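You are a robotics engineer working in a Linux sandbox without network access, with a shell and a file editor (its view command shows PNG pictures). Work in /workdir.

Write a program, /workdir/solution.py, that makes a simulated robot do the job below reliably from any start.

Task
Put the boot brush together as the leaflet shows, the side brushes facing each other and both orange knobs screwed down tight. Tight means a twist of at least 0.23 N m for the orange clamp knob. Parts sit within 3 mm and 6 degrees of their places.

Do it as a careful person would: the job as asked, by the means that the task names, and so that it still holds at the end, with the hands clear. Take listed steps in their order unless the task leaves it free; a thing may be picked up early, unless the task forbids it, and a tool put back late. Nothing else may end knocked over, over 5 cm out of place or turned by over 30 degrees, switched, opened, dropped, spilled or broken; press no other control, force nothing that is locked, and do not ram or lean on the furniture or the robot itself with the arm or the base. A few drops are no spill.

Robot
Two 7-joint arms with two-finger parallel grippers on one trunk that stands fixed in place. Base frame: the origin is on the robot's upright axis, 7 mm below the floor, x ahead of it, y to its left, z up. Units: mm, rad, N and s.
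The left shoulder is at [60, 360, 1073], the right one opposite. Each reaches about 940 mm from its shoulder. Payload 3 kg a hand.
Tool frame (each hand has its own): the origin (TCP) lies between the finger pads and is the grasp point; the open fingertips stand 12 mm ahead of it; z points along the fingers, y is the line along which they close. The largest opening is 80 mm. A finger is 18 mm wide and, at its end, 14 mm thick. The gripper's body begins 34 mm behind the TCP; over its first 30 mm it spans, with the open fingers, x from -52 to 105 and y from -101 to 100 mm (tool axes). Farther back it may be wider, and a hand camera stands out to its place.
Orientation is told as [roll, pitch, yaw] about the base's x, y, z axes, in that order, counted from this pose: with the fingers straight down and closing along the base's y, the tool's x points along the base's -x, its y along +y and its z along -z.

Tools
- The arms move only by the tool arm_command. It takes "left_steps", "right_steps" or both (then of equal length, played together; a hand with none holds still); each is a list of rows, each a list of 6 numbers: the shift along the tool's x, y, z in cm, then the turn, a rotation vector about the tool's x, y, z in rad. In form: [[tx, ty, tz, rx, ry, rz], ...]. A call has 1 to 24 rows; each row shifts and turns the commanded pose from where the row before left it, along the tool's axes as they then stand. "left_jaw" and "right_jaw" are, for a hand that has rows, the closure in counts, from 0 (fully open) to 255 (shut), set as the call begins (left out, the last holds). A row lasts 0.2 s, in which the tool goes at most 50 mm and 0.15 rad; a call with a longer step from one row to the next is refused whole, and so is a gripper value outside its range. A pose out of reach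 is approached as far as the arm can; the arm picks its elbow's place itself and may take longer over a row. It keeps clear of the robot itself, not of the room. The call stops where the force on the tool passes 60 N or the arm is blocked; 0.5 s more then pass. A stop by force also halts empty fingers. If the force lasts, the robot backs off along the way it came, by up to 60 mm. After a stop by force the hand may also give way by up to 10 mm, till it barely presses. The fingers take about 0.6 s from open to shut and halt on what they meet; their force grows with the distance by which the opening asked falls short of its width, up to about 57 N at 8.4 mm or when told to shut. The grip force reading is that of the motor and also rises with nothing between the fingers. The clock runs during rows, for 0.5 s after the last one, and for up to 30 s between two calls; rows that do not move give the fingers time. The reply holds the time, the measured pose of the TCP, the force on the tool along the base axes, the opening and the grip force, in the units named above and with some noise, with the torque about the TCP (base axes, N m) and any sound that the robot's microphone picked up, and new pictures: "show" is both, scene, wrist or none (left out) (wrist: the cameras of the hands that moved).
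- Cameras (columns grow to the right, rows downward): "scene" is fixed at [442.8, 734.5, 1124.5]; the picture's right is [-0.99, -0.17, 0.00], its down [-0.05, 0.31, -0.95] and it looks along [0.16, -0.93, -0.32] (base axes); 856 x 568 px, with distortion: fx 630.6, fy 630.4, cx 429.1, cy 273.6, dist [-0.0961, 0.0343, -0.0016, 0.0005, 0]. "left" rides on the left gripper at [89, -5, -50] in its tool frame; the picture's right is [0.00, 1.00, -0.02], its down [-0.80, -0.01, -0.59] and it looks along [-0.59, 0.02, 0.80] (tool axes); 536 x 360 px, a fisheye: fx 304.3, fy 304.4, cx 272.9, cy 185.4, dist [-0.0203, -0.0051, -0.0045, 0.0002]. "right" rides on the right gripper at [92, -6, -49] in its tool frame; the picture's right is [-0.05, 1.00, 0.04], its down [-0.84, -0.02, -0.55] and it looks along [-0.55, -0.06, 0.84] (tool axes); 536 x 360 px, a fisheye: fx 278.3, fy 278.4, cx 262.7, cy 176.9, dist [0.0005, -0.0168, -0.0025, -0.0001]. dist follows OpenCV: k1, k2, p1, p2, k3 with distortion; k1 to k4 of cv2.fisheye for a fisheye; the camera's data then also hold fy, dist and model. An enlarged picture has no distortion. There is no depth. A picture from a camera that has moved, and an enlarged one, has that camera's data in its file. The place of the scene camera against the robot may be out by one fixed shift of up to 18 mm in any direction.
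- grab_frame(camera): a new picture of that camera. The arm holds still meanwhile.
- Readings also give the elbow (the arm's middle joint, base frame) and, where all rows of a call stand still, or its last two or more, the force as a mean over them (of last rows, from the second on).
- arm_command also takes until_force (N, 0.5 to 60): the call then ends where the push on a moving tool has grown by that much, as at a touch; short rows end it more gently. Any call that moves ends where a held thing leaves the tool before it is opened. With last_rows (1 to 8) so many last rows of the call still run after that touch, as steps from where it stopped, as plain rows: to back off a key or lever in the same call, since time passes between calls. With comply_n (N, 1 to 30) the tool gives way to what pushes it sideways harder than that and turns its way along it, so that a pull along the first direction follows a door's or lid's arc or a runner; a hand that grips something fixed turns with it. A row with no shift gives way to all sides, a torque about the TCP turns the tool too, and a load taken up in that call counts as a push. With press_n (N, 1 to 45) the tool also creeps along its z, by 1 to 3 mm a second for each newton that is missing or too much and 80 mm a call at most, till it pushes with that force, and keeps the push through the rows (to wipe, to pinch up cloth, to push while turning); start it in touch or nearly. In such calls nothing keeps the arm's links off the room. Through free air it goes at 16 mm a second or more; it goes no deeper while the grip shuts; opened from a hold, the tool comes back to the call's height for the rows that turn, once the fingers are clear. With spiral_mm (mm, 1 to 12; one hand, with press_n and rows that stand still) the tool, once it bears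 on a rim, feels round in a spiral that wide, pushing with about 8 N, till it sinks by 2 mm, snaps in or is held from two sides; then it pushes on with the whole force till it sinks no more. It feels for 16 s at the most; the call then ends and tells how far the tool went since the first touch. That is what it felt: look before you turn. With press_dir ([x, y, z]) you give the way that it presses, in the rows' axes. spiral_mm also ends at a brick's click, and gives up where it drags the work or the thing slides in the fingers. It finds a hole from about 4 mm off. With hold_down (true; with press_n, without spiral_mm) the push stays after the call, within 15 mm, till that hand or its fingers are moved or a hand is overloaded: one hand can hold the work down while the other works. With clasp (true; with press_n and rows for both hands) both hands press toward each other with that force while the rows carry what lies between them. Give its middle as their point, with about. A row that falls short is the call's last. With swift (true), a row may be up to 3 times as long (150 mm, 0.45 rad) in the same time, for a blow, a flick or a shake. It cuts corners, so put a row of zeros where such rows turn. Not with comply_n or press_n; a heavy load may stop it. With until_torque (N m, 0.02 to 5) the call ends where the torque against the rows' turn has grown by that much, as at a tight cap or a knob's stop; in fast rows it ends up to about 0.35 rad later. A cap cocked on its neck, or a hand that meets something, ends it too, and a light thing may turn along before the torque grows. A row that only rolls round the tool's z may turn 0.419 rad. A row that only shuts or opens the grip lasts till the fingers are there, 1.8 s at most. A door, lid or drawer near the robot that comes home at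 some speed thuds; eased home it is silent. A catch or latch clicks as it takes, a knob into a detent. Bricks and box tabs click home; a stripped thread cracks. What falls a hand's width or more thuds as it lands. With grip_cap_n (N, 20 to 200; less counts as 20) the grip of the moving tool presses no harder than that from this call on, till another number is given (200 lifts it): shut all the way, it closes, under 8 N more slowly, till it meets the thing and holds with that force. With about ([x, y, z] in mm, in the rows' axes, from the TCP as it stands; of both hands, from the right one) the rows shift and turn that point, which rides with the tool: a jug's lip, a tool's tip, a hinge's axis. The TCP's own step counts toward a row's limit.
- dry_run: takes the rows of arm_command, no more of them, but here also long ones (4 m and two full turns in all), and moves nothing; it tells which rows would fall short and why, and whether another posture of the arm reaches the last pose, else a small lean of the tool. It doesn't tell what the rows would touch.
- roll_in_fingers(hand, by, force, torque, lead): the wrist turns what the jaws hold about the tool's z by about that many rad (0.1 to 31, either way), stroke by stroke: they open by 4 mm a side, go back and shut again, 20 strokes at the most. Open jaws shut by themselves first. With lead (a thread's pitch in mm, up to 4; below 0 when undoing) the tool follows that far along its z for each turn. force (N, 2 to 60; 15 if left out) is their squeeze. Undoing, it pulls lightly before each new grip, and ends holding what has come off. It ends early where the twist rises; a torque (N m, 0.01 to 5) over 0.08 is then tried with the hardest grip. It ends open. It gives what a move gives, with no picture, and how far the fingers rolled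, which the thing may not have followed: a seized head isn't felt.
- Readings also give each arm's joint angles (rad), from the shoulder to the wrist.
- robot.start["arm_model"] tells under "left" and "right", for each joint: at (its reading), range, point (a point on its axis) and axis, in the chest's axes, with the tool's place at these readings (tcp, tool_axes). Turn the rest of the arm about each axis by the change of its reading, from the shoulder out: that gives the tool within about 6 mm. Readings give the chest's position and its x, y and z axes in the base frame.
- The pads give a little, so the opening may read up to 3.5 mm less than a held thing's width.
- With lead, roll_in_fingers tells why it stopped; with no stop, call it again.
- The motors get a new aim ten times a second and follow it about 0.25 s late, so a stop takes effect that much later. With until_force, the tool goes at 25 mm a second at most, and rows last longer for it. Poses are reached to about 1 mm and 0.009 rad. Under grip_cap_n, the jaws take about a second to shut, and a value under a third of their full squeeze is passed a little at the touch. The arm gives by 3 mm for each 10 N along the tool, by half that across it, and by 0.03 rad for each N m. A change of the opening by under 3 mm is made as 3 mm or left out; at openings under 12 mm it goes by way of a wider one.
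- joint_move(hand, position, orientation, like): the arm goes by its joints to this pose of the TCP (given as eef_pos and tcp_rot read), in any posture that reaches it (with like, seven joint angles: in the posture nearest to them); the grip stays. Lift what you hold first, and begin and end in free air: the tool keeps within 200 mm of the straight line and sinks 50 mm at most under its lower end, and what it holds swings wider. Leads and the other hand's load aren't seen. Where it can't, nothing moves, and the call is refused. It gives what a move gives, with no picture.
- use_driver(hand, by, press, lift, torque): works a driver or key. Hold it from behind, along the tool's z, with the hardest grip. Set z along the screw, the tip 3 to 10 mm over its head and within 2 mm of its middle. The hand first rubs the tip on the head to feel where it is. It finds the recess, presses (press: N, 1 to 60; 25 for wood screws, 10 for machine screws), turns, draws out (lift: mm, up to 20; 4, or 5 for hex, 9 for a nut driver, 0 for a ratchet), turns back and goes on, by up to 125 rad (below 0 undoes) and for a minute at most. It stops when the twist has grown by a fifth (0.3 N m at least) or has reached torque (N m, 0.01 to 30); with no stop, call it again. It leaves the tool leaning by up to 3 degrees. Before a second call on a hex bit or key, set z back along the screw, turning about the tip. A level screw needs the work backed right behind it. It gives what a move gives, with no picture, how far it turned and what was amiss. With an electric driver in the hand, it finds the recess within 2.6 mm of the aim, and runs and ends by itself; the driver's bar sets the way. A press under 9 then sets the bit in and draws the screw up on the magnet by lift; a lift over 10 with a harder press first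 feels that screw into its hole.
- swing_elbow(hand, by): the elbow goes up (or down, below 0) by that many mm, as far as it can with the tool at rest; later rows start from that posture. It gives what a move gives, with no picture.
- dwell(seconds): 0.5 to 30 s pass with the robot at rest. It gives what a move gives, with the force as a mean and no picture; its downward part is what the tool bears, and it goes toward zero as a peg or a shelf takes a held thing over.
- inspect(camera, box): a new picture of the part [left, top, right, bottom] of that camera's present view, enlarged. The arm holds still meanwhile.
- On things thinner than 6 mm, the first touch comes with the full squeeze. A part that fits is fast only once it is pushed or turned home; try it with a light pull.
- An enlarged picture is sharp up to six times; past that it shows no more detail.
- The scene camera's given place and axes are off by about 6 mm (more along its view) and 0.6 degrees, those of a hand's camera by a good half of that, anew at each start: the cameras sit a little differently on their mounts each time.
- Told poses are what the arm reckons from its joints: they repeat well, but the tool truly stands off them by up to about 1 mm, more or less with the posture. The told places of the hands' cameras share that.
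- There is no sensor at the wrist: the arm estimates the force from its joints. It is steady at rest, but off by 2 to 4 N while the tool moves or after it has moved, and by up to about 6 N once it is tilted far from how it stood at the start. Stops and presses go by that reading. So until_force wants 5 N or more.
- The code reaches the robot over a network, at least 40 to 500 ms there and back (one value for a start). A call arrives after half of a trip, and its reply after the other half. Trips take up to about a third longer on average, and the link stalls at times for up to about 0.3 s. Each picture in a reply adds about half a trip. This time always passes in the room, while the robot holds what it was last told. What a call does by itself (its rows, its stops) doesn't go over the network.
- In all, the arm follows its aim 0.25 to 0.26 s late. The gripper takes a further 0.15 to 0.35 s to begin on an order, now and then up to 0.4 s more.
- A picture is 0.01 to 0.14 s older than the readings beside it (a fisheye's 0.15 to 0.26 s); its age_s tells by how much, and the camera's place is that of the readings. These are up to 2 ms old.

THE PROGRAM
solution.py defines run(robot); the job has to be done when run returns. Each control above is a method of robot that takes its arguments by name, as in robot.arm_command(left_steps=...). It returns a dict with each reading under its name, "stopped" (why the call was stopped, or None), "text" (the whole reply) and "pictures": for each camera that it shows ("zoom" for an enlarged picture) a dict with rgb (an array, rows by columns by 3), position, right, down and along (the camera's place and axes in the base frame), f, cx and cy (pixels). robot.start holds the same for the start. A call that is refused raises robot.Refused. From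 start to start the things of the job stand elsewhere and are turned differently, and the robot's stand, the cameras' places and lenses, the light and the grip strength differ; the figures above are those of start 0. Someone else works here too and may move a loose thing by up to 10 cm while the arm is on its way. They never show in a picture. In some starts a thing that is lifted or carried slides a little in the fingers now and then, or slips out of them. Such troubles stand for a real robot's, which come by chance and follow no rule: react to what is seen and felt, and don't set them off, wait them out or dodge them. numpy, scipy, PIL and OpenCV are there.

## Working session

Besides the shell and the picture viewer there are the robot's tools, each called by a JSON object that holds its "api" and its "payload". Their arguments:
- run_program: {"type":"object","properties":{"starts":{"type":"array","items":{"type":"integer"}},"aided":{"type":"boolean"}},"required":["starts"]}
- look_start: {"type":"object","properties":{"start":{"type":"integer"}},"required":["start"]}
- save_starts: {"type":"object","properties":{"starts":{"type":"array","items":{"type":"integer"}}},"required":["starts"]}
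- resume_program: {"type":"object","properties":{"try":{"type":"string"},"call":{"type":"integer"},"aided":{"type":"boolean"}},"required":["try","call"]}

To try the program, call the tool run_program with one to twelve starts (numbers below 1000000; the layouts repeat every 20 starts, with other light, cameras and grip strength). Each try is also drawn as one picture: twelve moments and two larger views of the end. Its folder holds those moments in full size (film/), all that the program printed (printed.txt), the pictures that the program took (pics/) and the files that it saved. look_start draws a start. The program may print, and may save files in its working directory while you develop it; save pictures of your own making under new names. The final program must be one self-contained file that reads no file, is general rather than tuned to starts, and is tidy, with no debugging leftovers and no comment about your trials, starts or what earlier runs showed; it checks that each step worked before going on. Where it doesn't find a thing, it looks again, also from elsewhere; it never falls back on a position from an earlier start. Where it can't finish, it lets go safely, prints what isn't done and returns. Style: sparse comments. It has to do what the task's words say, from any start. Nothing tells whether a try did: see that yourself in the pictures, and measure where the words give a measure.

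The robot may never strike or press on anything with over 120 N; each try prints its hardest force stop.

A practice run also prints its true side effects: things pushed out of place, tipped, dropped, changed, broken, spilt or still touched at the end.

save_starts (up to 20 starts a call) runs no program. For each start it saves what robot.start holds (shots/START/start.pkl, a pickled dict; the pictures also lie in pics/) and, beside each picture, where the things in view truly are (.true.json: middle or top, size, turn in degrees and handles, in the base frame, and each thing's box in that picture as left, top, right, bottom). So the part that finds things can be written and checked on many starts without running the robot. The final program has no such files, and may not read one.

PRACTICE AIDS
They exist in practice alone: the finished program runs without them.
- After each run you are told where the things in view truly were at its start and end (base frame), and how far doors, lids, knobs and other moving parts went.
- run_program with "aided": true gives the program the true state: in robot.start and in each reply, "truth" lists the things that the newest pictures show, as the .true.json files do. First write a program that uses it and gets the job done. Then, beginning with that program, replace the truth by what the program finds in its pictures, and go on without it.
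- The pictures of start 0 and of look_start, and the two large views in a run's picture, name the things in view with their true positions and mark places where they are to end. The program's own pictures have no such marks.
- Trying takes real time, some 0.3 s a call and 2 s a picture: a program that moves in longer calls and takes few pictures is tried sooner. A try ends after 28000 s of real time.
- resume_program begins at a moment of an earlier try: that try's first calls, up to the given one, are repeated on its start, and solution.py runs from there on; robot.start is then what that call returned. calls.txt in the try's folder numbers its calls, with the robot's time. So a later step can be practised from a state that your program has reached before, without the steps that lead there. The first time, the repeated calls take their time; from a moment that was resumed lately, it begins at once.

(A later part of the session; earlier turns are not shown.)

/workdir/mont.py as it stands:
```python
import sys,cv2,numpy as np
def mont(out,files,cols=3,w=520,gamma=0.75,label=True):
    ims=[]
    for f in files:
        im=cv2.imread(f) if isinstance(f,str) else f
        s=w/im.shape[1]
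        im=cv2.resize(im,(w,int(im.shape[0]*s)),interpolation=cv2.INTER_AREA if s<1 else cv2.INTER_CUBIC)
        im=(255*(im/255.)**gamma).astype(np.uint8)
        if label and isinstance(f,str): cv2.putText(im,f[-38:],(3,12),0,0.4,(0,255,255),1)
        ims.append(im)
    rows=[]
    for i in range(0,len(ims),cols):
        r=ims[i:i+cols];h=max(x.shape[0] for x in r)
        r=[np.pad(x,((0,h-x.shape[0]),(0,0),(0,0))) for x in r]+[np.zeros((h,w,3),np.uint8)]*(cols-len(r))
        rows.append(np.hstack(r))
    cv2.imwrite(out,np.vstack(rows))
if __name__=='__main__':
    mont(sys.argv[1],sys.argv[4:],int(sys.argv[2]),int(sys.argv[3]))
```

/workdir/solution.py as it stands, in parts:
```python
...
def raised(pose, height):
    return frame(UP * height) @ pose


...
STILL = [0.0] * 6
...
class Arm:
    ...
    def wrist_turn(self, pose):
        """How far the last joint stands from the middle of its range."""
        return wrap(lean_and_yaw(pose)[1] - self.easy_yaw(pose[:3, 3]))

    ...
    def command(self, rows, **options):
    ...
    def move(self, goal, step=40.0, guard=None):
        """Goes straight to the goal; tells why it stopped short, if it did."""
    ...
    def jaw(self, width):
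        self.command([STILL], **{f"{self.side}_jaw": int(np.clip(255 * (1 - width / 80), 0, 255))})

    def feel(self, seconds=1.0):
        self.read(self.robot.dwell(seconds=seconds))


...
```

View /workdir/tmp/a.png

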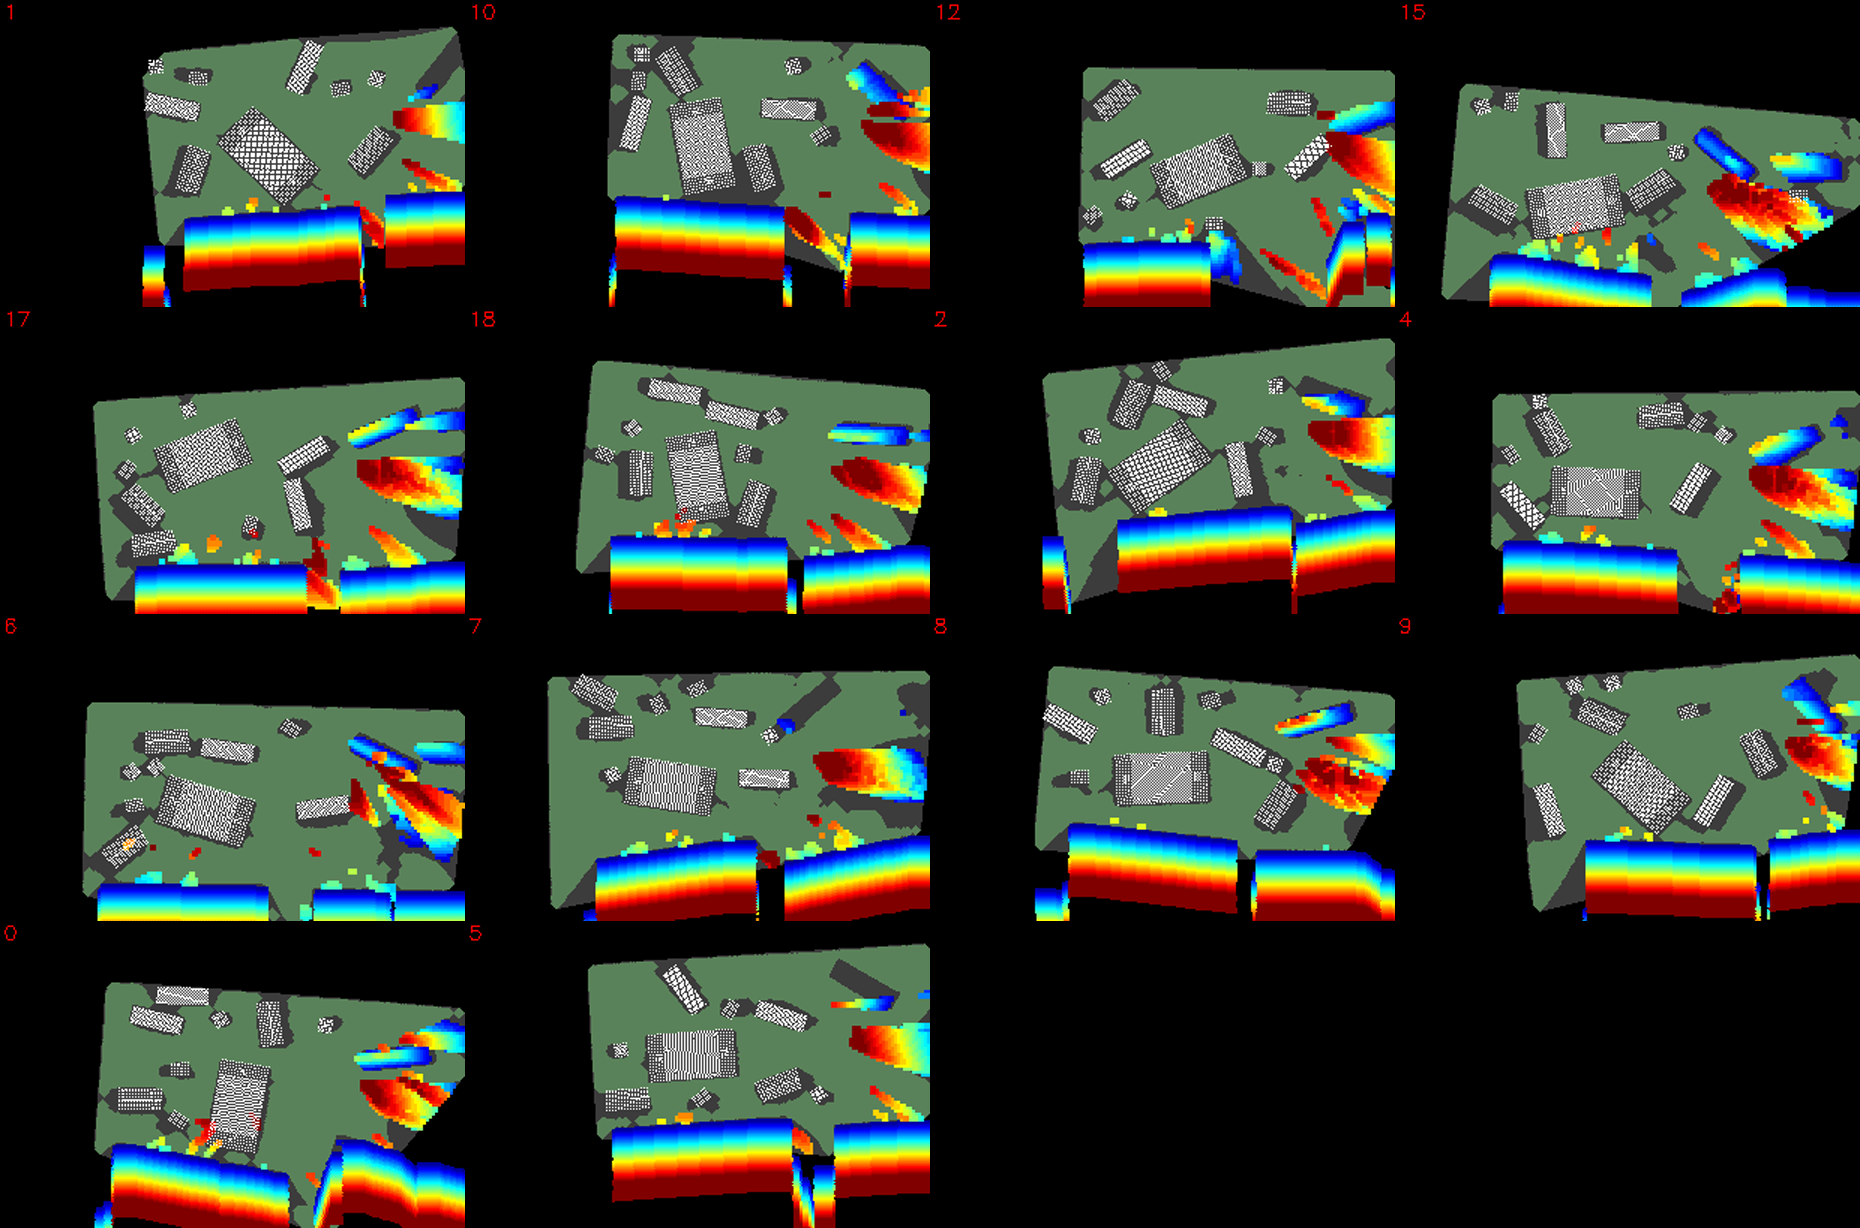

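```bash
cd /workdir && cat > e7h.py <<'E'
def setup(robot):
    global a,log,tr
    a=Arm(robot,'right');f=open('log.txt','w')
    rd=a.read;last={}
    def read(r):last.update(r);rd(r)
    a.read=read;sc=robot.grab_frame(camera='scene')['pictures']['scene']
    def log(t,s=None):print(t,round(last.get('time_s',0)),a.pose[:3,3],'turn %.3f'%a.wrist_turn(a.pose),'F',a.force,'T %.3f'%a.twist,'w',a.width,str(s)[:90] if s else '',[l for l in last.get('text','').split('\n') if 'sound' in l or 'heard' in l],file=f,flush=True)
    def tr():
        d=a.pose[:3,3]-[0,0,10]-sc['position'];u,v=np.array([d@sc['right'],d@sc['down']])/(d@sc['along'])*sc['f']+[sc['cx'],sc['cy']]
        robot.inspect(camera='scene',box=[u-30,v-24,u+30,v+24])
        print('   ',[(t['centre'],t['yaw'],t['tilt']) for t in robot.grab_frame(camera='right')['truth'] if ('knob' in t['name'] or 'base' in t['name']) and t['centre'][2]>780],file=f,flush=True)
E
cat > e7.py <<'E'
def run(robot):
    setup(robot)
    log('start');tr()
    for i in range(2):
        n=int((a.wrist_turn(a.pose)+2.55)/(np.pi/8));
        s=a.command([[0,0,0,0,0,np.pi/8]]*n,press_n=6,until_torque=0.12);log('stroke',s);tr()
        a.jaw(a.width+12);log(' open');tr();k=int((2.55-a.wrist_turn(a.pose))/(np.pi/4))
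        a.command([[0,0,0,0,0,-np.pi/8]]*2*k);tr();a.jaw(0);log(' shut');tr()
E
cat src/*.py e7h.py e7.py > solution.py
```

```text
(no output)
```

{"api": "resume_program", "payload": {"try": "006_start3", "call": 75, "aided": true}}

```text
start 3: the program ran to its end; ended at 184 s after 28 calls; force stops 0; side effects: brush knob is still touched; picture: runs/011_start3/film.png
truly, at the start (base frame, mm): boot brush base middle [612.0, -75.0, 793.0], turned -92.0 degrees; flat tread brush middle [410.0, -55.0, 764.0], turned 35.0 degrees; black riser middle [563.0, 85.0, 766.0], turned 112.0 degrees; dark side brush middle [695.0, 152.0, 761.0], turned 172.0 degrees; flat tread brush middle [469.0, -305.0, 764.0], turned -8.0 degrees; black riser middle [565.0, -262.0, 766.0], turned 6.0 degrees; dark side brush middle [633.0, -353.0, 761.0], turned 75.0 degrees; orange clamp knob middle [419.0, 147.0, 753.0], turned -14.0 degrees; orange clamp knob middle [410.0, -223.0, 753.0], turned -7.0 degrees; silver stud middle [482.0, 336.0, 767.0], turned -67.0 degrees; red heel stud middle [465.0, 377.0, 770.0], turned -67.0 degrees
truly, at the end (base frame, mm): boot brush base middle [610.0, -74.0, 793.0], turned -91.0 degrees; flat tread brush middle [410.0, -55.0, 764.0], turned 35.0 degrees; black riser middle [563.0, 85.0, 766.0], turned 112.0 degrees; dark side brush middle [695.0, 152.0, 761.0], turned 172.0 degrees; flat tread brush middle [716.0, -159.0, 764.0], turned 79.0 degrees; black riser middle [609.0, -165.0, 777.0], turned 91.0 degrees; dark side brush middle [609.0, -153.0, 813.0], turned 90.0 degrees; orange clamp knob middle [419.0, 147.0, 753.0], turned -14.0 degrees; orange clamp knob middle [609.0, -165.0, 845.0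], turned 17.0 degrees; boot brush leaflet middle [857.0, -66.0, 876.0], turned -89.0 degrees; silver stud middle [447.0, 418.0, 767.0], turned -67.0 degrees; silver stud middle [430.0, 460.0, 767.0], turned -67.0 degrees; red heel stud middle [465.0, 377.0, 770.0], turned -67.0 degrees; long stud block middle [456.0, 398.0, 754.0], turned -67.0 degrees; silver stud middle [482.0, 336.0, 767.0], turned -67.0 degrees; short stud block middle [524.0, 623.0, 767.0], turned -96.0 degrees
```

```bash
cd /workdir && d=$(ls -d runs/* | tail -1); cut -c1-200 $d/log.txt; python3 mont.py tmp/a.png 5 330 $d/pics/*zoom.png
```

```text
start 0 [ 608.9 -164.   853.3] turn -1.128 F [-1.6 -1.7  7.7] T -0.040 w 31.5  []
    [([609.0, -75.0, 793.0], -91.0, 0), ([609.0, -165.0, 848.0], 1.0, 0)]
stroke 151 [ 609.2 -164.8  853.3] turn -2.309 F [ 0.7 -3.1  6.9] T -0.101 w 31.5  []
    [([609.0, -75.0, 793.0], -91.0, 0), ([610.0, -165.0, 848.0], -67.0, 0)]
 open 155 [ 609.2 -164.6  853.3] turn -2.309 F [ 1.2 -2.3  3.4] T -0.062 w 43.7  []
    [([609.0, -75.0, 793.0], -91.0, 0), ([611.0, -167.0, 847.0], -66.0, 13)]
    [([609.0, -75.0, 793.0], -91.0, 0), ([611.0, -167.0, 847.0], -66.0, 13)]
 shut 163 [ 608.4 -164.7  851.7] turn 2.411 F [ 1.1 -1.2 -0.2] T -0.060 w 31.5  []
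    [([609.0, -75.0, 793.0], -92.0, 0), ([606.0, -167.0, 847.0], -72.0, 8)]
stroke 171 [ 607.7 -162.3  851. ] turn -2.309 F [-3.   2.6  6.9] T -0.119 w 31.5  []
    [([610.0, -74.0, 793.0], -91.0, 0), ([609.0, -166.0, 847.0], 18.0, 7)]
 open 174 [ 607.7 -162.3  851. ] turn -2.310 F [0.7 0.5 3.2] T -0.109 w 43.7  []
    [([610.0, -74.0, 793.0], -91.0, 0), ([609.0, -165.0, 845.0], 17.0, 0)]
    [([610.0, -74.0, 793.0], -91.0, 0), ([609.0, -165.0, 845.0], 17.0, 0)]
 shut 182 [ 608.2 -164.8  848.4] turn 2.408 F [0.4 1.  1.4] T -0.030 w 31.5  []
    [([610.0, -74.0, 793.0], -91.0, 0), ([609.0, -165.0, 845.0], 17.0, 0)]
```

View /workdir/tmp/a.png

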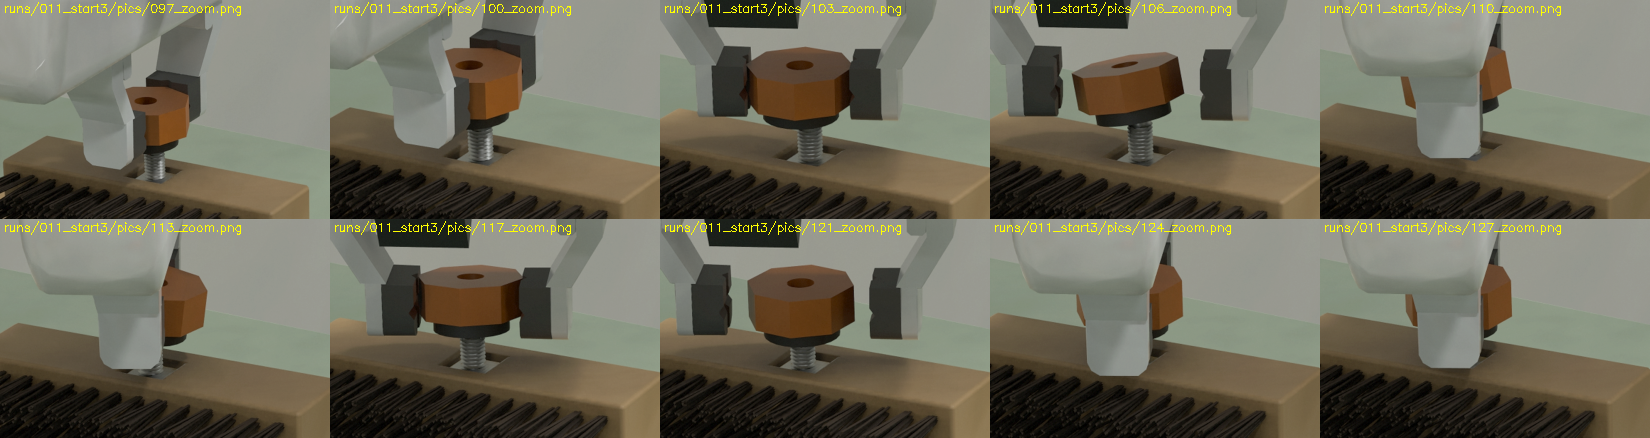

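```bash
cd /workdir && cat > e7.py <<'E'
def run(robot):
    setup(robot)
    log('start')
    s=a.command([STILL]*5,press_n=8,spiral_mm=3);log('spiral',s);tr()
    for i in range(14):
        n=int((a.wrist_turn(a.pose)+2.55)/(np.pi/8));
        s=a.command([[0,0,0,0,0,np.pi/8]]*n,press_n=6,until_torque=0.25);log('stroke',s);tr()
        if s:break
        a.jaw(a.width+12);k=int((2.55-a.wrist_turn(a.pose))/(np.pi/4))
        a.command([[0,0,-.15,0,0,0]]+[[0,0,0,0,0,-np.pi/8]]*2*k);a.jaw(0)
    a.jaw(a.width+12);k=int((2.55-a.wrist_turn(a.pose))/(np.pi/4))
    if k:a.command([[0,0,0,0,0,-np.pi/8]]*2*k)
    a.feel();log('open');a.jaw(0);a.feel();log(' shut')
    for i in range(24):
        s=a.command([[0,0,0,0,0,.03 if i<16 else .1]]*2+[STILL]*3,press_n=20);log('t',s)
        if i%4==3:tr()
E
cat src/*.py e7h.py e7.py > solution.py
```

```text
(no output)
```

{"api": "resume_program", "payload": {"try": "006_start3", "call": 75, "aided": true}}

```text
start 3: the program ran to its end; ended at 309 s after 85 calls; force stops 0; side effects: brush knob is still touched; picture: runs/012_start3/film.png
truly, at the start (base frame, mm): boot brush base middle [612.0, -75.0, 793.0], turned -92.0 degrees; flat tread brush middle [410.0, -55.0, 764.0], turned 35.0 degrees; black riser middle [563.0, 85.0, 766.0], turned 112.0 degrees; dark side brush middle [695.0, 152.0, 761.0], turned 172.0 degrees; flat tread brush middle [469.0, -305.0, 764.0], turned -8.0 degrees; black riser middle [565.0, -262.0, 766.0], turned 6.0 degrees; dark side brush middle [633.0, -353.0, 761.0], turned 75.0 degrees; orange clamp knob middle [419.0, 147.0, 753.0], turned -14.0 degrees; orange clamp knob middle [410.0, -223.0, 753.0], turned -7.0 degrees; silver stud middle [482.0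, 336.0, 767.0], turned -67.0 degrees; red heel stud middle [465.0, 377.0, 770.0], turned -67.0 degrees
truly, at the end (base frame, mm): boot brush base middle [609.0, -75.0, 793.0], turned -91.0 degrees; flat tread brush middle [410.0, -55.0, 764.0], turned 35.0 degrees; black riser middle [563.0, 85.0, 766.0], turned 112.0 degrees; dark side brush middle [695.0, 152.0, 761.0], turned 172.0 degrees; flat tread brush middle [716.0, -159.0, 764.0], turned 79.0 degrees; black riser middle [608.0, -165.0, 777.0], turned 88.0 degrees; dark side brush middle [608.0, -153.0, 813.0], turned 88.0 degrees; orange clamp knob middle [419.0, 147.0, 753.0], turned -14.0 degrees; orange clamp knob middle [607.0, -165.0, 840.0], turned 140.0 degrees; boot brush leaflet middle [857.0, -66.0, 876.0], turned -89.0 degrees; silver stud middle [447.0, 418.0, 767.0], turned -67.0 degrees; silver stud middle [430.0, 460.0, 767.0], turned -67.0 degrees; red heel stud middle [465.0, 377.0, 770.0], turned -67.0 degrees; long stud block middle [456.0, 398.0, 754.0], turned -67.0 degrees; silver stud middle [482.0, 336.0, 767.0], turned -67.0 degrees; short stud block middle [524.0, 623.0, 767.0], turned -96.0 degrees
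```

```bash
cd /workdir && d=$(ls -d runs/* | tail -1); cut -c1-200 $d/log.txt
```

```text
start 0 [ 608.9 -164.   853.3] turn -1.128 F [-1.6 -1.7  7.7] T -0.040 w 31.5  []
spiral 155 [ 606.7 -164.5  850.4] turn -1.129 F [ 1.7 -1.1  1. ] T -0.020 w 31.5 stopped in row 5 (right hand): it sank and bears again, or is held from two sides; the com []
    [([609.0, -74.0, 793.0], -91.0, 0), ([607.0, -165.0, 845.0], 1.0, 0)]
stroke 158 [ 606.7 -164.5  850.1] turn -2.311 F [1.7 0.1 6. ] T 0.041 w 31.5  []
    [([609.0, -74.0, 793.0], -91.0, 0), ([607.0, -165.0, 845.0], -67.0, 0)]
stroke 171 [ 606.3 -164.1  849.1] turn -2.317 F [-0.1 -3.7  5.7] T -0.140 w 31.5  []
    [([609.0, -74.0, 793.0], -91.0, 0), ([607.0, -165.0, 844.0], 22.0, 0)]
stroke 185 [ 606.3 -164.4  848.4] turn -2.311 F [-0.4 -2.1  6.9] T -0.100 w 31.5  []
    [([609.0, -74.0, 793.0], -91.0, 0), ([607.0, -165.0, 843.0], 112.0, 0)]
stroke 199 [ 606.2 -164.3  846.4] turn -2.309 F [ 1.4 -2.8  6.4] T -0.103 w 31.5  []
    [([609.0, -74.0, 793.0], -91.0, 0), ([607.0, -165.0, 842.0], -158.0, 0)]
stroke 213 [ 606.2 -163.8  846. ] turn -2.311 F [-1.1  1.5  4. ] T -0.060 w 31.5  []
    [([609.0, -74.0, 793.0], -91.0, 0), ([607.0, -165.0, 841.0], -68.0, 0)]
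stroke 227 [ 606.4 -164.5  845.4] turn -2.311 F [-2.1 -0.5  6.7] T -0.020 w 31.5  []
    [([609.0, -74.0, 793.0], -91.0, 0), ([607.0, -165.0, 841.0], 22.0, 0)]
stroke 239 [ 606.8 -165.   844.7] turn 0.743 F [ 1.9 -3.2  2.8] T 0.011 w 31.5 stopped in row 6 (right hand): the torque grew by the amount asked; the commanded pose is  []
    [([609.0, -74.0, 793.0], -91.0, 0), ([607.0, -165.0, 840.0], -74.0, 0)]
open 247 [ 606.9 -164.9  844.3] turn 2.307 F [ 1.7 -1.4  1.7] T -0.150 w 43.7  []
 shut 251 [ 606.8 -164.7  844.4] turn 2.307 F [ 1.7 -0.9  1.6] T -0.150 w 31.5  []
t 254 [ 606.8 -164.7  844.3] turn 2.251 F [-5.2 -3.8 19.6] T -0.029 w 31.5  []
t 256 [ 606.8 -164.7  844.3] turn 2.190 F [-6.  -6.3 20. ] T -0.121 w 31.5  []
t 258 [ 606.9 -164.7  844.3] turn 2.134 F [-6.  -2.5 19.5] T -0.180 w 31.5  []
t 260 [ 606.9 -164.7  844.3] turn 2.069 F [-5.6 -1.7 19.2] T -0.040 w 31.5  []
    [([609.0, -75.0, 793.0], -91.0, 0), ([607.0, -165.0, 840.0], -87.0, 0)]
t 263 [ 606.9 -164.7  844.2] turn 2.008 F [-6.4 -4.1 19.6] T -0.061 w 31.5  []
t 265 [ 606.9 -164.8  844.2] turn 1.951 F [-5.8 -3.8 19.4] T -0.090 w 31.5  []
t 267 [ 606.9 -164.8  844.2] turn 1.889 F [-6.5 -4.6 18.5] T -0.131 w 31.5  []
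t 269 [ 606.9 -164.8  844.2] turn 1.829 F [-4.  -5.  21.2] T -0.150 w 31.5  []
    [([609.0, -75.0, 793.0], -91.0, 0), ([607.0, -165.0, 840.0], -101.0, 0)]
t 273 [ 606.9 -164.8  844.2] turn 1.773 F [-6.8 -4.3 20.5] T -0.110 w 31.5  []
t 275 [ 606.9 -164.8  844.2] turn 1.712 F [-4.1 -3.3 19.6] T -0.120 w 31.5  []
t 277 [ 606.9 -164.8  844.1] turn 1.649 F [-5.1 -5.4 21. ] T -0.040 w 31.5  []
t 279 [ 607.  -164.8  844.1] turn 1.588 F [-5.5 -3.1 18.2] T -0.081 w 31.5  []
    [([609.0, -75.0, 793.0], -91.0, 0), ([607.0, -165.0, 840.0], -115.0, 0)]
t 282 [ 607.  -164.8  844.1] turn 1.525 F [-4.9 -4.1 20.3] T -0.091 w 31.5  []
t 284 [ 607.  -164.8  844.1] turn 1.469 F [-2.4 -4.1 20.2] T -0.121 w 31.5  []
t 286 [ 607.  -164.8  844.1] turn 1.410 F [-5.  -3.9 21.1] T -0.121 w 31.5  []
t 288 [ 607.  -164.9  844.1] turn 1.352 F [-5.5 -2.3 21. ] T -0.040 w 31.5  []
    [([609.0, -75.0, 793.0], -91.0, 0), ([607.0, -165.0, 840.0], -128.0, 0)]
t 292 [ 606.9 -164.9  844. ] turn 1.148 F [-7.  -6.3 21.6] T -0.071 w 31.5  []
t 294 [ 606.9 -164.9  844. ] turn 0.952 F [-5.5 -5.6 21.4] T -0.148 w 31.5  []
t 296 [ 606.9 -164.9  843.9] turn 0.745 F [-4.8 -1.6 19.4] T -0.067 w 31.5  []
t 298 [ 606.8 -164.9  843.9] turn 0.546 F [-4.4 -1.9 20. ] T -0.129 w 31.5  []
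    [([609.0, -75.0, 793.0], -91.0, 0), ([607.0, -165.0, 840.0], -174.0, 0)]
t 301 [ 606.8 -164.9  843.8] turn 0.349 F [-5.4 -5.4 19.3] T -0.148 w 31.5  []
t 303 [ 606.8 -164.9  843.8] turn 0.148 F [-6.1 -3.2 19.9] T -0.039 w 31.5  []
t 305 [ 606.4 -164.9  843.6] turn -0.048 F [-5.5 -4.6 19.9] T -0.109 w 31.5  []
t 307 [ 606.4 -164.9  843.6] turn -0.255 F [-6.5 -4.5 19.1] T 0.041 w 31.5  []
    [([609.0, -75.0, 793.0], -91.0, 0), ([607.0, -165.0, 840.0], 140.0, 0)]
```

```bash
cd /workdir && tail -2 runs/012_start3/calls.txt; cat > e7.py <<'E'
def run(robot):
    setup(robot);hi=0
    for i in range(90):
        if a.wrist_turn(a.pose)<-2.3:
            a.jaw(a.width+12);k=int((2.55-a.wrist_turn(a.pose))/(np.pi/4))
            a.command([[0,0,-.5,0,0,0]]+[[0,0,0,0,0,-np.pi/8]]*2*k);a.jaw(0);tr()
        s=a.command([[0,0,0,0,0,.15 if not hi else .04]]*2+[STILL]*2,press_n=20);log('t',s)
        if a.twist>.12 or hi:
            hi+=1
            if hi%3==1:tr()
        if hi>22:break
E
cat src/*.py e7h.py e7.py > solution.py
```

```text
159 307.8 s inspect
160 308.6 s grab_frame
```

{"api": "resume_program", "payload": {"try": "012_start3", "call": 160, "aided": true}}

```text
start 3: the program ran to its end; ended at 375 s after 47 calls; force stops 0; side effects: sole brush on the floor; brush knob is still touched; brush knob was turned back after it was tightened; picture: runs/013_start3/film.png
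truly, at the start (base frame, mm): boot brush base middle [612.0, -75.0, 793.0], turned -92.0 degrees; flat tread brush middle [410.0, -55.0, 764.0], turned 35.0 degrees; black riser middle [563.0, 85.0, 766.0], turned 112.0 degrees; dark side brush middle [695.0, 152.0, 761.0], turned 172.0 degrees; flat tread brush middle [469.0, -305.0, 764.0], turned -8.0 degrees; black riser middle [565.0, -262.0, 766.0], turned 6.0 degrees; dark side brush middle [633.0, -353.0, 761.0], turned 75.0 degrees; orange clamp knob middle [419.0, 147.0, 753.0], turned -14.0 degrees; orange clamp knob middle [410.0, -223.0, 753.0], turned -7.0 degrees; silver stud middle [482.0, 336.0, 767.0], turned -67.0 degrees; red heel stud middle [465.0, 377.0, 770.0], turned -67.0 degrees
truly, at the end (base frame, mm): boot brush base middle [514.0, -128.0, 793.0], turned -24.0 degrees; flat tread brush middle [492.0, -108.0, 24.0], turned -46.0 degrees; black riser middle [563.0, 85.0, 766.0], turned 112.0 degrees; dark side brush middle [695.0, 152.0, 761.0], turned 172.0 degrees; flat tread brush middle [716.0, -159.0, 764.0], turned 79.0 degrees; black riser middle [597.0, -165.0, 777.0], turned 157.0 degrees; dark side brush middle [586.0, -161.0, 813.0], turned 160.0 degrees; orange clamp knob middle [419.0, 147.0, 753.0], turned -14.0 degrees; orange clamp knob middle [598.0, -165.0, 840.0], turned 160.0 degrees; boot brush leaflet middle [857.0, -66.0, 876.0], turned -89.0 degrees; silver stud middle [447.0, 418.0, 767.0], turned -67.0 degrees; silver stud middle [430.0, 460.0, 767.0], turned -67.0 degrees; red heel stud middle [465.0, 377.0, 770.0], turned -67.0 degrees; long stud block middle [456.0, 398.0, 754.0], turned -67.0 degrees; silver stud middle [482.0, 336.0, 767.0], turned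 -67.0 degrees; short stud block middle [524.0, 623.0, 767.0], turned -96.0 degrees
```

```bash
cd /workdir && d=$(ls -d runs/* | tail -1); sed -E 's/^t [0-9]+ \[ *[0-9.]+ +-[0-9.]+ +//; s/ \[\]$//; s/F \[[^]]* ([0-9.]+) *\]/F \1/' $d/log.txt | cut -c1-150
```

```text
843.4] turn -0.552 F 20.5 T -0.019 w 31.5 
843.4] turn -0.855 F 20.9 T 0.120 w 31.5 
    [([609.0, -75.0, 793.0], -91.0, 0), ([607.0, -165.0, 840.0], 105.0, 0)]
843.3] turn -0.932 F 19.6 T -0.010 w 31.5 
843.3] turn -1.015 F 20.6 T 0.040 w 31.5 
843.3] turn -1.089 F 17.9 T -0.060 w 31.5 
    [([609.0, -75.0, 793.0], -91.0, 0), ([607.0, -165.0, 840.0], 92.0, 0)]
843.3] turn -1.174 F 20.1 T 0.070 w 31.5 
843.2] turn -1.255 F 18.9 T 0.100 w 31.5 
843.2] turn -1.330 F 20.6 T -0.080 w 31.5 
    [([609.0, -75.0, 793.0], -91.0, 0), ([607.0, -165.0, 839.0], 78.0, 0)]
843.2] turn -1.410 F 20.1 T -0.030 w 31.5 
843.2] turn -1.492 F 20.4 T -0.070 w 31.5 
843.2] turn -1.576 F 19.3 T -0.071 w 31.5 
    [([609.0, -75.0, 793.0], -91.0, 0), ([607.0, -165.0, 839.0], 64.0, 0)]
843.1] turn -1.649 F 19.9 T -0.080 w 31.5 
843.1] turn -1.729 F 20.2 T -0.099 w 31.5 
843.1] turn -1.815 F 18.6 T -0.048 w 31.5 
    [([609.0, -75.0, 793.0], -91.0, 0), ([607.0, -165.0, 839.0], 50.0, 0)]
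843.1] turn -1.890 F 19.6 T -0.029 w 31.5 
843.1] turn -1.969 F 20.6 T -0.060 w 31.5 
843.1] turn -2.054 F 22. T -0.059 w 31.5 
    [([609.0, -75.0, 793.0], -91.0, 0), ([607.0, -165.0, 839.0], 37.0, 0)]
843. ] turn -2.133 F 20.9 T -0.018 w 31.5 
843. ] turn -2.211 F 21.9 T -0.030 w 31.5 
843. ] turn -2.293 F 19.8 T -0.201 w 31.5 
    [([609.0, -75.0, 793.0], -91.0, 0), ([607.0, -165.0, 839.0], 23.0, 0)]
843. ] turn -2.373 F 19.5 T -0.090 w 31.5 
    [([514.0, -128.0, 793.0], -24.0, 0), ([598.0, -165.0, 840.0], 173.0, 0)]
841.2] turn 2.267 F 20.2 T -0.080 w 30.0 
841.1] turn 2.184 F 19.2 T -0.039 w 30.0 
    [([514.0, -128.0, 793.0], -24.0, 0), ([598.0, -165.0, 840.0], 164.0, 0)]
841. ] turn 2.109 F 19.9 T -0.019 w 30.0 
```

```bash
cd /workdir
cat > e7.py <<'E'
def run(robot):
    setup(robot);hi=0
    a.aim=raised(a.pose,-6);a.move(raised(a.pose,0),2);log('unloaded')
    def regrip(up):
        a.jaw(a.width+12);k=int((2.55-a.wrist_turn(a.pose))/(np.pi/4))
        a.command([[0,0,-up/10,0,0,0]]+[[0,0,0,0,0,-np.pi/8]]*2*k);a.jaw(0);a.move(raised(a.aim,-5),2);log('regrip');tr()
    regrip(5)
    for i in range(90):
        if a.wrist_turn(a.pose)<-2.3:
            a.move(raised(a.aim,4),2);regrip(0)
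        s=a.command([[0,0,0,0,0,.15 if not hi else .06]]*2+[STILL]*2);log('t',s)
        if a.twist>.2 or hi:
            hi+=1
            if hi%3==1:tr()
        if hi>15:break
E
cat src/*.py e7h.py e7.py > solution.py
```

```text
(no output)
```

{"api": "resume_program", "payload": {"try": "012_start3", "call": 160, "aided": true}}

```text
start 3: the program ran to its end; ended at 514 s after 122 calls; force stops 0; side effects: brush knob is still touched; picture: runs/014_start3/film.png
truly, at the start (base frame, mm): boot brush base middle [612.0, -75.0, 793.0], turned -92.0 degrees; flat tread brush middle [410.0, -55.0, 764.0], turned 35.0 degrees; black riser middle [563.0, 85.0, 766.0], turned 112.0 degrees; dark side brush middle [695.0, 152.0, 761.0], turned 172.0 degrees; flat tread brush middle [469.0, -305.0, 764.0], turned -8.0 degrees; black riser middle [565.0, -262.0, 766.0], turned 6.0 degrees; dark side brush middle [633.0, -353.0, 761.0], turned 75.0 degrees; orange clamp knob middle [419.0, 147.0, 753.0], turned -14.0 degrees; orange clamp knob middle [410.0, -223.0, 753.0], turned -7.0 degrees; silver stud middle [482.0, 336.0, 767.0], turned -67.0 degrees; red heel stud middle [465.0, 377.0, 770.0], turned -67.0 degrees
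truly, at the end (base frame, mm): boot brush base middle [623.0, -75.0, 793.0], turned -102.0 degrees; flat tread brush middle [410.0, -55.0, 764.0], turned 35.0 degrees; black riser middle [563.0, 85.0, 766.0], turned 112.0 degrees; dark side brush middle [695.0, 152.0, 761.0], turned 172.0 degrees; flat tread brush middle [716.0, -159.0, 764.0], turned 79.0 degrees; black riser middle [605.0, -163.0, 777.0], turned 76.0 degrees; dark side brush middle [608.0, -151.0, 813.0], turned 75.0 degrees; orange clamp knob middle [419.0, 147.0, 753.0], turned -14.0 degrees; orange clamp knob middle [605.0, -164.0, 836.0], turned 146.0 degrees; boot brush leaflet middle [857.0, -66.0, 876.0], turned -89.0 degrees; silver stud middle [447.0, 418.0, 767.0], turned -67.0 degrees; silver stud middle [430.0, 460.0, 767.0], turned -67.0 degrees; red heel stud middle [465.0, 377.0, 770.0], turned -67.0 degrees; long stud block middle [456.0, 398.0, 754.0], turned -67.0 degrees; silver stud middle [482.0, 336.0, 767.0], turned -67.0 degrees; short stud block middle [524.0, 623.0, 767.0], turned -96.0 degrees
```

```bash
cd /workdir && d=$(ls -d runs/* | tail -1); sed -E 's/^t [0-9]+ \[ *[0-9.]+ +-[0-9.]+ +//; s/ \[\]$//; s/F \[[^]]* ([0-9.]+) *\]/F \1/;s/turn//' $d/log.txt | cut -c1-150
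```

```text
unloaded 312 [ 606.6 -164.8  843.7]  -0.255 F 7. T 0.050 w 31.5 
regrip 320 [ 606.3 -164.9  846.3]  2.103 F 13.2 T -0.100 w 31.5 
    [([609.0, -75.0, 793.0], -91.0, 0), ([607.0, -165.0, 840.0], 140.0, 0)]
846.3]  1.803 F 14. T -0.110 w 31.5 
846.2]  1.508 F 14.2 T -0.089 w 31.5 
846.1]  1.208 F 11.5 T -0.140 w 31.5 
846.1]  0.906 F 15.2 T -0.099 w 31.5 
846. ]  0.604 F 12.4 T 0.040 w 31.5 
845.9]  0.304 F 13.9 T -0.079 w 31.5 
845.9]  0.002 F 13.4 T -0.020 w 31.5 
845.8]  -0.295 F 13. T -0.059 w 31.5 
845.7]  -0.592 F 11.7 T -0.011 w 31.5 
845.6]  -0.896 F 10.9 T -0.069 w 31.5 
845.5]  -1.191 F 11.2 T -0.110 w 31.5 
845.4]  -1.492 F 9.6 T -0.000 w 31.5 
845.4]  -1.793 F 11.8 T 0.030 w 31.5 
845.3]  -2.091 F 10.9 T -0.020 w 31.5 
845.2]  -2.395 F 11. T -0.120 w 31.5 
regrip 360 [ 606.6 -164.8  845.2]  2.319 F 14.8 T -0.080 w 31.5 
    [([609.0, -74.0, 793.0], -91.0, 0), ([607.0, -165.0, 839.0], -118.0, 0)]
845.2]  2.022 F 12. T -0.090 w 31.5 
845.1]  1.717 F 11.1 T -0.130 w 31.5 
845.2]  1.422 F 13.7 T -0.120 w 31.5 
845.2]  1.118 F 13.1 T -0.060 w 31.5 
845.1]  0.821 F 10.8 T -0.140 w 31.5 
845. ]  0.520 F 11.7 T -0.040 w 31.5 
845. ]  0.219 F 13.3 T -0.029 w 31.5 
844.9]  -0.077 F 11.6 T -0.040 w 31.5 
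844.8]  -0.376 F 11.1 T 0.000 w 31.5 
844.8]  -0.681 F 10.8 T -0.210 w 31.5 
844.7]  -0.983 F 15.9 T 0.051 w 31.5 
844.4]  -1.283 F 11.3 T -0.090 w 31.5 
844.4]  -1.581 F 10.1 T -0.050 w 31.5 
844.3]  -1.879 F 9.6 T -0.010 w 31.5 
844.2]  -2.178 F 12.1 T -0.169 w 31.5 
844.2]  -2.477 F 11.4 T -0.020 w 31.5 
regrip 401 [ 606.8 -164.8  844.1]  2.235 F 13.8 T -0.090 w 31.5 
    [([609.0, -75.0, 793.0], -91.0, 0), ([607.0, -166.0, 838.0], -33.0, 0)]
844.1]  1.933 F 13.6 T -0.049 w 31.5 
844. ]  1.635 F 13.7 T -0.089 w 31.5 
843.9]  1.334 F 12.5 T -0.220 w 31.5 
843.9]  1.037 F 11. T -0.169 w 31.5 
844.1]  0.734 F 12.9 T 0.032 w 31.5 
844. ]  0.432 F 13.4 T 0.032 w 31.5 
844. ]  0.132 F 13.4 T -0.161 w 31.5 
843.9]  -0.165 F 12. T 0.107 w 31.5 
843.8]  -0.470 F 12.1 T -0.194 w 31.5 
843.7]  -0.767 F 11.4 T -0.082 w 31.5 
843.7]  -1.062 F 12.3 T -0.090 w 31.5 
843.6]  -1.364 F 12.2 T -0.023 w 31.5 
843.6]  -1.665 F 9.4 T -0.067 w 31.5 
843.4]  -1.964 F 9.7 T -0.063 w 31.5 
843.3]  -2.262 F 10.9 T -0.009 w 31.5 
843.3]  -2.566 F 10.6 T -0.111 w 31.5 
regrip 442 [ 606.9 -165.   842.9]  2.144 F 11.8 T -0.040 w 31.5 
    [([609.0, -75.0, 793.0], -91.0, 0), ([607.0, -165.0, 837.0], 53.0, 0)]
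842.8]  1.848 F 12.2 T -0.140 w 31.5 
842.8]  1.549 F 12.5 T -0.080 w 31.5 
842.7]  1.251 F 13.1 T -0.019 w 31.5 
842.6]  0.948 F 11.3 T -0.060 w 31.5 
842.6]  0.648 F 11.8 T -0.069 w 31.5 
842.5]  0.352 F 14. T 0.071 w 31.5 
842.4]  0.050 F 11.6 T -0.158 w 31.5 
842.4]  -0.245 F 11.4 T -0.009 w 31.5 
842.2]  -0.552 F 13.5 T -0.018 w 31.5 
842.1]  -0.847 F 8.4 T -0.248 w 31.5 
841.9]  -1.131 F 7.4 T 0.585 w 31.5 
    [([609.0, -75.0, 793.0], -91.0, 0), ([607.0, -165.0, 836.0], -134.0, 0)]
841.5]  -1.248 F 10.1 T 0.766 w 31.5 
841.2]  -1.368 F 8.7 T 0.111 w 31.2 
840.7]  -1.494 F 7.3 T -0.048 w 30.4 
    [([609.0, -75.0, 793.0], -91.0, 0), ([607.0, -165.0, 836.0], -140.0, 0)]
840.4]  -1.623 F 7.7 T 0.111 w 30.0 
840.4]  -1.738 F 3.9 T 0.590 w 30.4 
840.4]  -1.865 F 8.7 T -0.158 w 30.0 
    [([609.0, -75.0, 793.0], -91.0, 0), ([607.0, -166.0, 836.0], -160.0, 0)]
840.5]  -1.985 F 6.8 T 0.249 w 30.0 
840.4]  -2.106 F 6.3 T 0.140 w 29.6 
840.5]  -2.221 F 10.4 T 0.150 w 29.6 
    [([610.0, -74.0, 793.0], -92.0, 0), ([606.0, -165.0, 836.0], -176.0, 0)]
840.4]  -2.344 F 8. T 0.239 w 29.6 
regrip 500 [ 606.6 -164.2  841.2]  2.362 F 8.4 T -0.448 w 29.6 
    [([614.0, -75.0, 793.0], -96.0, 0), ([606.0, -165.0, 836.0], 178.0, 0)]
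840.7]  2.262 F 7.7 T 0.774 w 29.6 
840.3]  2.125 F 10.3 T -0.010 w 29.6 
    [([622.0, -74.0, 793.0], -101.0, 0), ([605.0, -163.0, 836.0], 165.0, 0)]
840.3]  2.006 F 11.7 T 0.010 w 29.6 
840.2]  1.887 F 13.4 T 0.120 w 29.6 
840.6]  1.785 F 11.2 T 0.988 w 29.6 
    [([623.0, -75.0, 793.0], -102.0, 0), ([605.0, -164.0, 836.0], 146.0, 0)]
```

```bash
cd /workdir && awk '$2>441 && $2<464' runs/014_start3/calls.txt | tr '\n' ';'; cat > e7.py <<'E'
def run(robot):
    setup(robot)
    a.aim=raised(a.pose,-3.6);a.move(raised(a.pose,0),2)
    a.jaw(a.width+12);a.command([[0,0,-.1,0,0,0]]+[[0,0,0,0,0,-np.pi/8]]*5);a.jaw(0);a.move(raised(a.aim,-6),2);log('regrip');tr()
    f=open('log2.txt','w');y0=a.wrist_turn(a.pose);keys=set()
    for i in range(36):
        st=.06 if i<26 else .12
        r=robot.arm_command(right_steps=[[0,0,0,0,0,st/2]]*2);a.read(r);T=[a.twist];y0-=st;L=a.wrist_turn(a.pose)-y0
        new=[l for l in r['text'].split('\n') if l.split(':')[0] not in keys];keys|={l.split(':')[0] for l in new}
        for k in range(5):a.feel(.5);T.append(a.twist)
        t=[t['yaw'] for t in robot.grab_frame(camera='right')['truth'] if t['centre'][2]>780 and t['centre'][2]<860]
        print(i,'lag %.3f %.3f'%(L,a.wrist_turn(a.pose)-y0),np.round(T,2),a.width,a.pose[2,3],a.force[2],t,new if i else '',file=f,flush=True)
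E
cat src/*.py e7h.py e7.py > solution.py
```

```text
235 442.5 s arm_command;236 443.0 s inspect;237 443.8 s grab_frame;238 445.8 s arm_command;239 447.6 s arm_command;240 449.5 s arm_command;241 451.3 s arm_command;242 453.1 s arm_command;243 454.9 s arm_command;244 456.7 s arm_command;245 458.5 s arm_command;246 460.4 s arm_command;247 462.2 s arm_command;
```

{"api": "resume_program", "payload": {"try": "014_start3", "call": 247, "aided": true}}

```text
start 3: the program ran to its end; ended at 824 s after 261 calls; force stops 0; side effects: side brush is still touched; brush knob is still touched; picture: runs/015_start3/film.png
truly, at the start (base frame, mm): boot brush base middle [612.0, -75.0, 793.0], turned -92.0 degrees; flat tread brush middle [410.0, -55.0, 764.0], turned 35.0 degrees; black riser middle [563.0, 85.0, 766.0], turned 112.0 degrees; dark side brush middle [695.0, 152.0, 761.0], turned 172.0 degrees; flat tread brush middle [469.0, -305.0, 764.0], turned -8.0 degrees; black riser middle [565.0, -262.0, 766.0], turned 6.0 degrees; dark side brush middle [633.0, -353.0, 761.0], turned 75.0 degrees; orange clamp knob middle [419.0, 147.0, 753.0], turned -14.0 degrees; orange clamp knob middle [410.0, -223.0, 753.0], turned -7.0 degrees; silver stud middle [482.0, 336.0, 767.0], turned -67.0 degrees; red heel stud middle [465.0, 377.0, 770.0], turned -67.0 degrees
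truly, at the end (base frame, mm): boot brush base middle [651.0, -84.0, 793.0], turned -120.0 degrees; flat tread brush middle [410.0, -55.0, 764.0], turned 35.0 degrees; black riser middle [563.0, 85.0, 766.0], turned 112.0 degrees; dark side brush middle [695.0, 152.0, 761.0], turned 172.0 degrees; flat tread brush middle [719.0, -161.0, 764.0], turned 76.0 degrees; black riser middle [606.0, -163.0, 777.0], turned 58.0 degrees; dark side brush middle [612.0, -153.0, 813.0], turned 55.0 degrees; orange clamp knob middle [419.0, 147.0, 753.0], turned -14.0 degrees; orange clamp knob middle [605.0, -163.0, 836.0], turned 84.0 degrees; boot brush leaflet middle [858.0, -67.0, 876.0], turned -90.0 degrees; silver stud middle [447.0, 418.0, 767.0], turned -67.0 degrees; silver stud middle [430.0, 460.0, 767.0], turned -67.0 degrees; red heel stud middle [465.0, 377.0, 770.0], turned -67.0 degrees; long stud block middle [456.0, 398.0, 754.0], turned -67.0 degrees; silver stud middle [482.0, 336.0, 767.0], turned -67.0 degrees; short stud block middle [524.0, 623.0, 767.0], turned -96.0 degrees
```

```bash
cd /workdir && d=$(ls -d runs/* | tail -1); cat $d/log.txt; sed -E 's/\.0\b//g; s/ +/ /g' $d/log2.txt | cut -c1-190
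```

```text
regrip 473 [ 606.6 -165.5  841.9] turn 1.118 F [-0.8 -4.1 16.7] T -0.002 w 29.6  []
    [([609.0, -75.0, 793.0], -91.0, 0), ([607.0, -166.0, 837.0], -118.0, 0)]
0 lag 0.006 0.000 [ 0.14 -0.1 0.12 0.18 0.19 -0.2 ] 29.6 841.5 7.5 [-91, 88, -122] 
1 lag 0.009 -0.006 [ 0.23 -0.12 0.07 -0.21 0.05 0.03] 29.6 840.6 8.7 [-91, 88, -126] []
2 lag 0.000 -0.004 [ 0.16 -0.03 0.19 0.11 -0.13 0.06] 29.6 840.5 11.7 [-91, 88, -129] []
3 lag 0.019 -0.002 [ 0.5 -0.01 -0.2 0.15 -0.24 -0.22] 29.6 840.5 10.2 [-91, 86, -132] []
4 lag 0.022 0.017 [0.89 0.88 0.47 0.66 0.7 0.29] 29.6 840.5 9 [-91, 84, -134] []
5 lag 0.012 -0.004 [ 0.21 -0.17 -0.3 0.07 -0.31 -0.27] 29.6 840.5 5.2 [-92, 84, -139] []
6 lag 0.013 0.004 [-0.07 -0.07 -0.05 0.18 0.27 -0.05] 29.6 840.5 10.9 [-92, 83, -142] []
7 lag 0.014 0.002 [0.16 0.13 0.15 0.15 0.09 0.14] 29.6 840.5 9 [-92, 83, -146] []
8 lag 0.032 -0.007 [ 1.12 0.45 0.2 0.05 0.05 -0.1 ] 29.6 840.7 10.7 [-92, 83, -150] []
9 lag 0.010 -0.005 [ 0.38 0.24 -0.24 -0.02 0. -0.12] 29.6 840.6 11 [-92, 83, -153] []
10 lag 0.007 -0.003 [-0.28 -0.04 -0.31 0.04 -0.08 -0.38] 29.6 840.6 14 [-93, 82, -157] []
11 lag 0.012 -0.004 [ 0.51 0.08 -0.25 0.12 0.25 -0.41] 29.6 840.6 8.5 [-93, 82, -160] []
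12 lag 0.011 -0.003 [ 0.47 0.02 -0.2 -0.32 0.33 0.3 ] 29.6 840.6 14 [-93, 82, -164] []
13 lag 0.011 -0.004 [ 0.23 0.31 0.25 0.12 0.29 -0.22] 29.6 840.5 9.5 [-94, 82, -167] []
14 lag 0.029 -0.004 [ 0.93 0.55 -0.36 0.21 0.23 -0.18] 29.6 840.5 14.7 [-94, 81, -171] []
15 lag 0.014 -0.005 [ 0.11 0.23 0.29 0.14 -0.32 -0.25] 29.6 840.5 9.5 [-94, 81, -174] []
16 lag 0.009 -0.007 [ 0.9 0.29 0.34 0.29 -0.49 -0.05] 29.6 840.6 11.1 [-95, 80, -177] []
17 lag 0.011 -0.002 [ 0.51 0.32 -0.46 0.11 -0.33 -0.06] 29.6 840.5 9.9 [-95, 80, 179] []
18 lag 0.012 -0.006 [ 0.39 0.22 0.32 -0.45 0.39 -0.45] 29.6 840.4 9.2 [-96, 80, 176] []
19 lag 0.015 0.001 [0.68 0.2 0.01 0.04 0.25 0.09] 29.6 840.4 13.3 [-96, 79, 173] []
20 lag 0.012 -0.005 [ 0.46 0.3 -0.44 0.45 0.32 0.06] 29.6 840.6 13.7 [-97, 78, 169] []
21 lag 0.016 0.001 [ 0.74 0.17 -0.02 0.58 0.19 0.11] 29.6 840.6 13.2 [-98, 77, 166] []
22 lag 0.018 -0.002 [ 0.58 0.29 0.24 0.55 -0.2 0.45] 29.6 840.6 16.1 [-98, 77, 163] []
23 lag 0.016 -0.004 [ 0.48 0.08 0.39 -0.08 0.26 -0.03] 29.6 840.5 15.8 [-99, 76, 159] []
24 lag 0.002 -0.006 [ 0.56 -0.04 0.48 -0.14 -0.03 0.15] 29.6 840.5 16 [-101, 74, 155] []
25 lag 0.011 -0.008 [ 1.01 0.53 0.48 -0.22 0.34 -0.18] 29.6 840.6 11 [-101, 74, 152] []
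26 lag 0.014 -0.005 [ 0.97 0.04 -0.13 0.51 0.47 -0.24] 29.6 840.6 12.3 [-104, 71, 145] []
27 lag 0.014 -0.004 [ 0.32 0.23 -0.31 0.4 0.29 0.34] 29.6 840.5 14.6 [-107, 68, 139] []
28 lag 0.018 -0.003 [ 0.61 -0.05 0.49 -0.3 0.42 -0.3 ] 29.6 840.5 13.6 [-109, 66, 132] []
29 lag 0.014 -0.011 [ 0.75 0.52 -0.23 -0.31 0.41 -0.36] 29.6 840.2 12 [-113, 62, 124] []
30 lag -0.003 -0.011 [0.23 0.12 0.06 0.04 0.03 0.16] 29.6 840.2 11.9 [-114, 61, 118] []
31 lag 0.012 -0.008 [ 0.18 0.03 -0.19 0.4 0.38 -0.3 ] 29.6 840.2 12.3 [] []
32 lag 0.008 -0.009 [ 0.23 0.48 -0.17 0.36 0.13 0.39] 29.6 840.2 10 [-119, 57, 104] []
33 lag 0.005 -0.004 [0.38 0.26 0.2 0.18 0.16 0.11] 29.6 840.1 14 [-120, 56, 98] []
34 lag 0.016 -0.008 [0.67 0.22 0.15 0.13 0.09 0.11] 29.6 840.1 13.8 [-120, 55, 90] []
35 lag 0.016 -0.008 [0.72 0.27 0.17 0.14 0.14 0.13] 29.6 840.1 13.3 [-120, 55, 84] []
```

```bash
cd /workdir && cat > e7.py <<'E'
def run(robot):
    setup(robot)
    a.aim=raised(a.pose,-3.6);a.move(raised(a.pose,0),2)
    a.jaw(a.width+12);a.command([[0,0,-.55,0,0,0]]+[[0,0,0,0,0,-np.pi/8]]*9);a.jaw(0);log('regrip');tr()
    f=open('log2.txt','w');y0=a.wrist_turn(a.pose);keys=set()
    for i in range(24):
        st=.15
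        r=robot.arm_command(right_steps=[[0,0,0,0,0,st/3]]*3);a.read(r);T=[a.twist];y0-=st;L=a.wrist_turn(a.pose)-y0
        new=[l for l in r['text'].split('\n') if l.split(':')[0] not in keys];keys|={l.split(':')[0] for l in new}
        for k in range(4):a.feel(.5);T.append(a.twist)
        t=[t['yaw'] for t in robot.grab_frame(camera='scene')['truth'] if t['centre'][2]>780 and t['centre'][2]<860]
        print(i,'lag %.3f %.3f'%(L,a.wrist_turn(a.pose)-y0),np.round(T,2),a.width,a.pose[2,3],a.force[2],t,new if i else '',file=f,flush=True)
        if t and abs(t[0]+91)>20:break
    a.jaw(45);a.move(raised(a.aim,60));tr();a.feel(20);tr()
E
cat src/*.py e7h.py e7.py > solution.py
```

```text
(no output)
```

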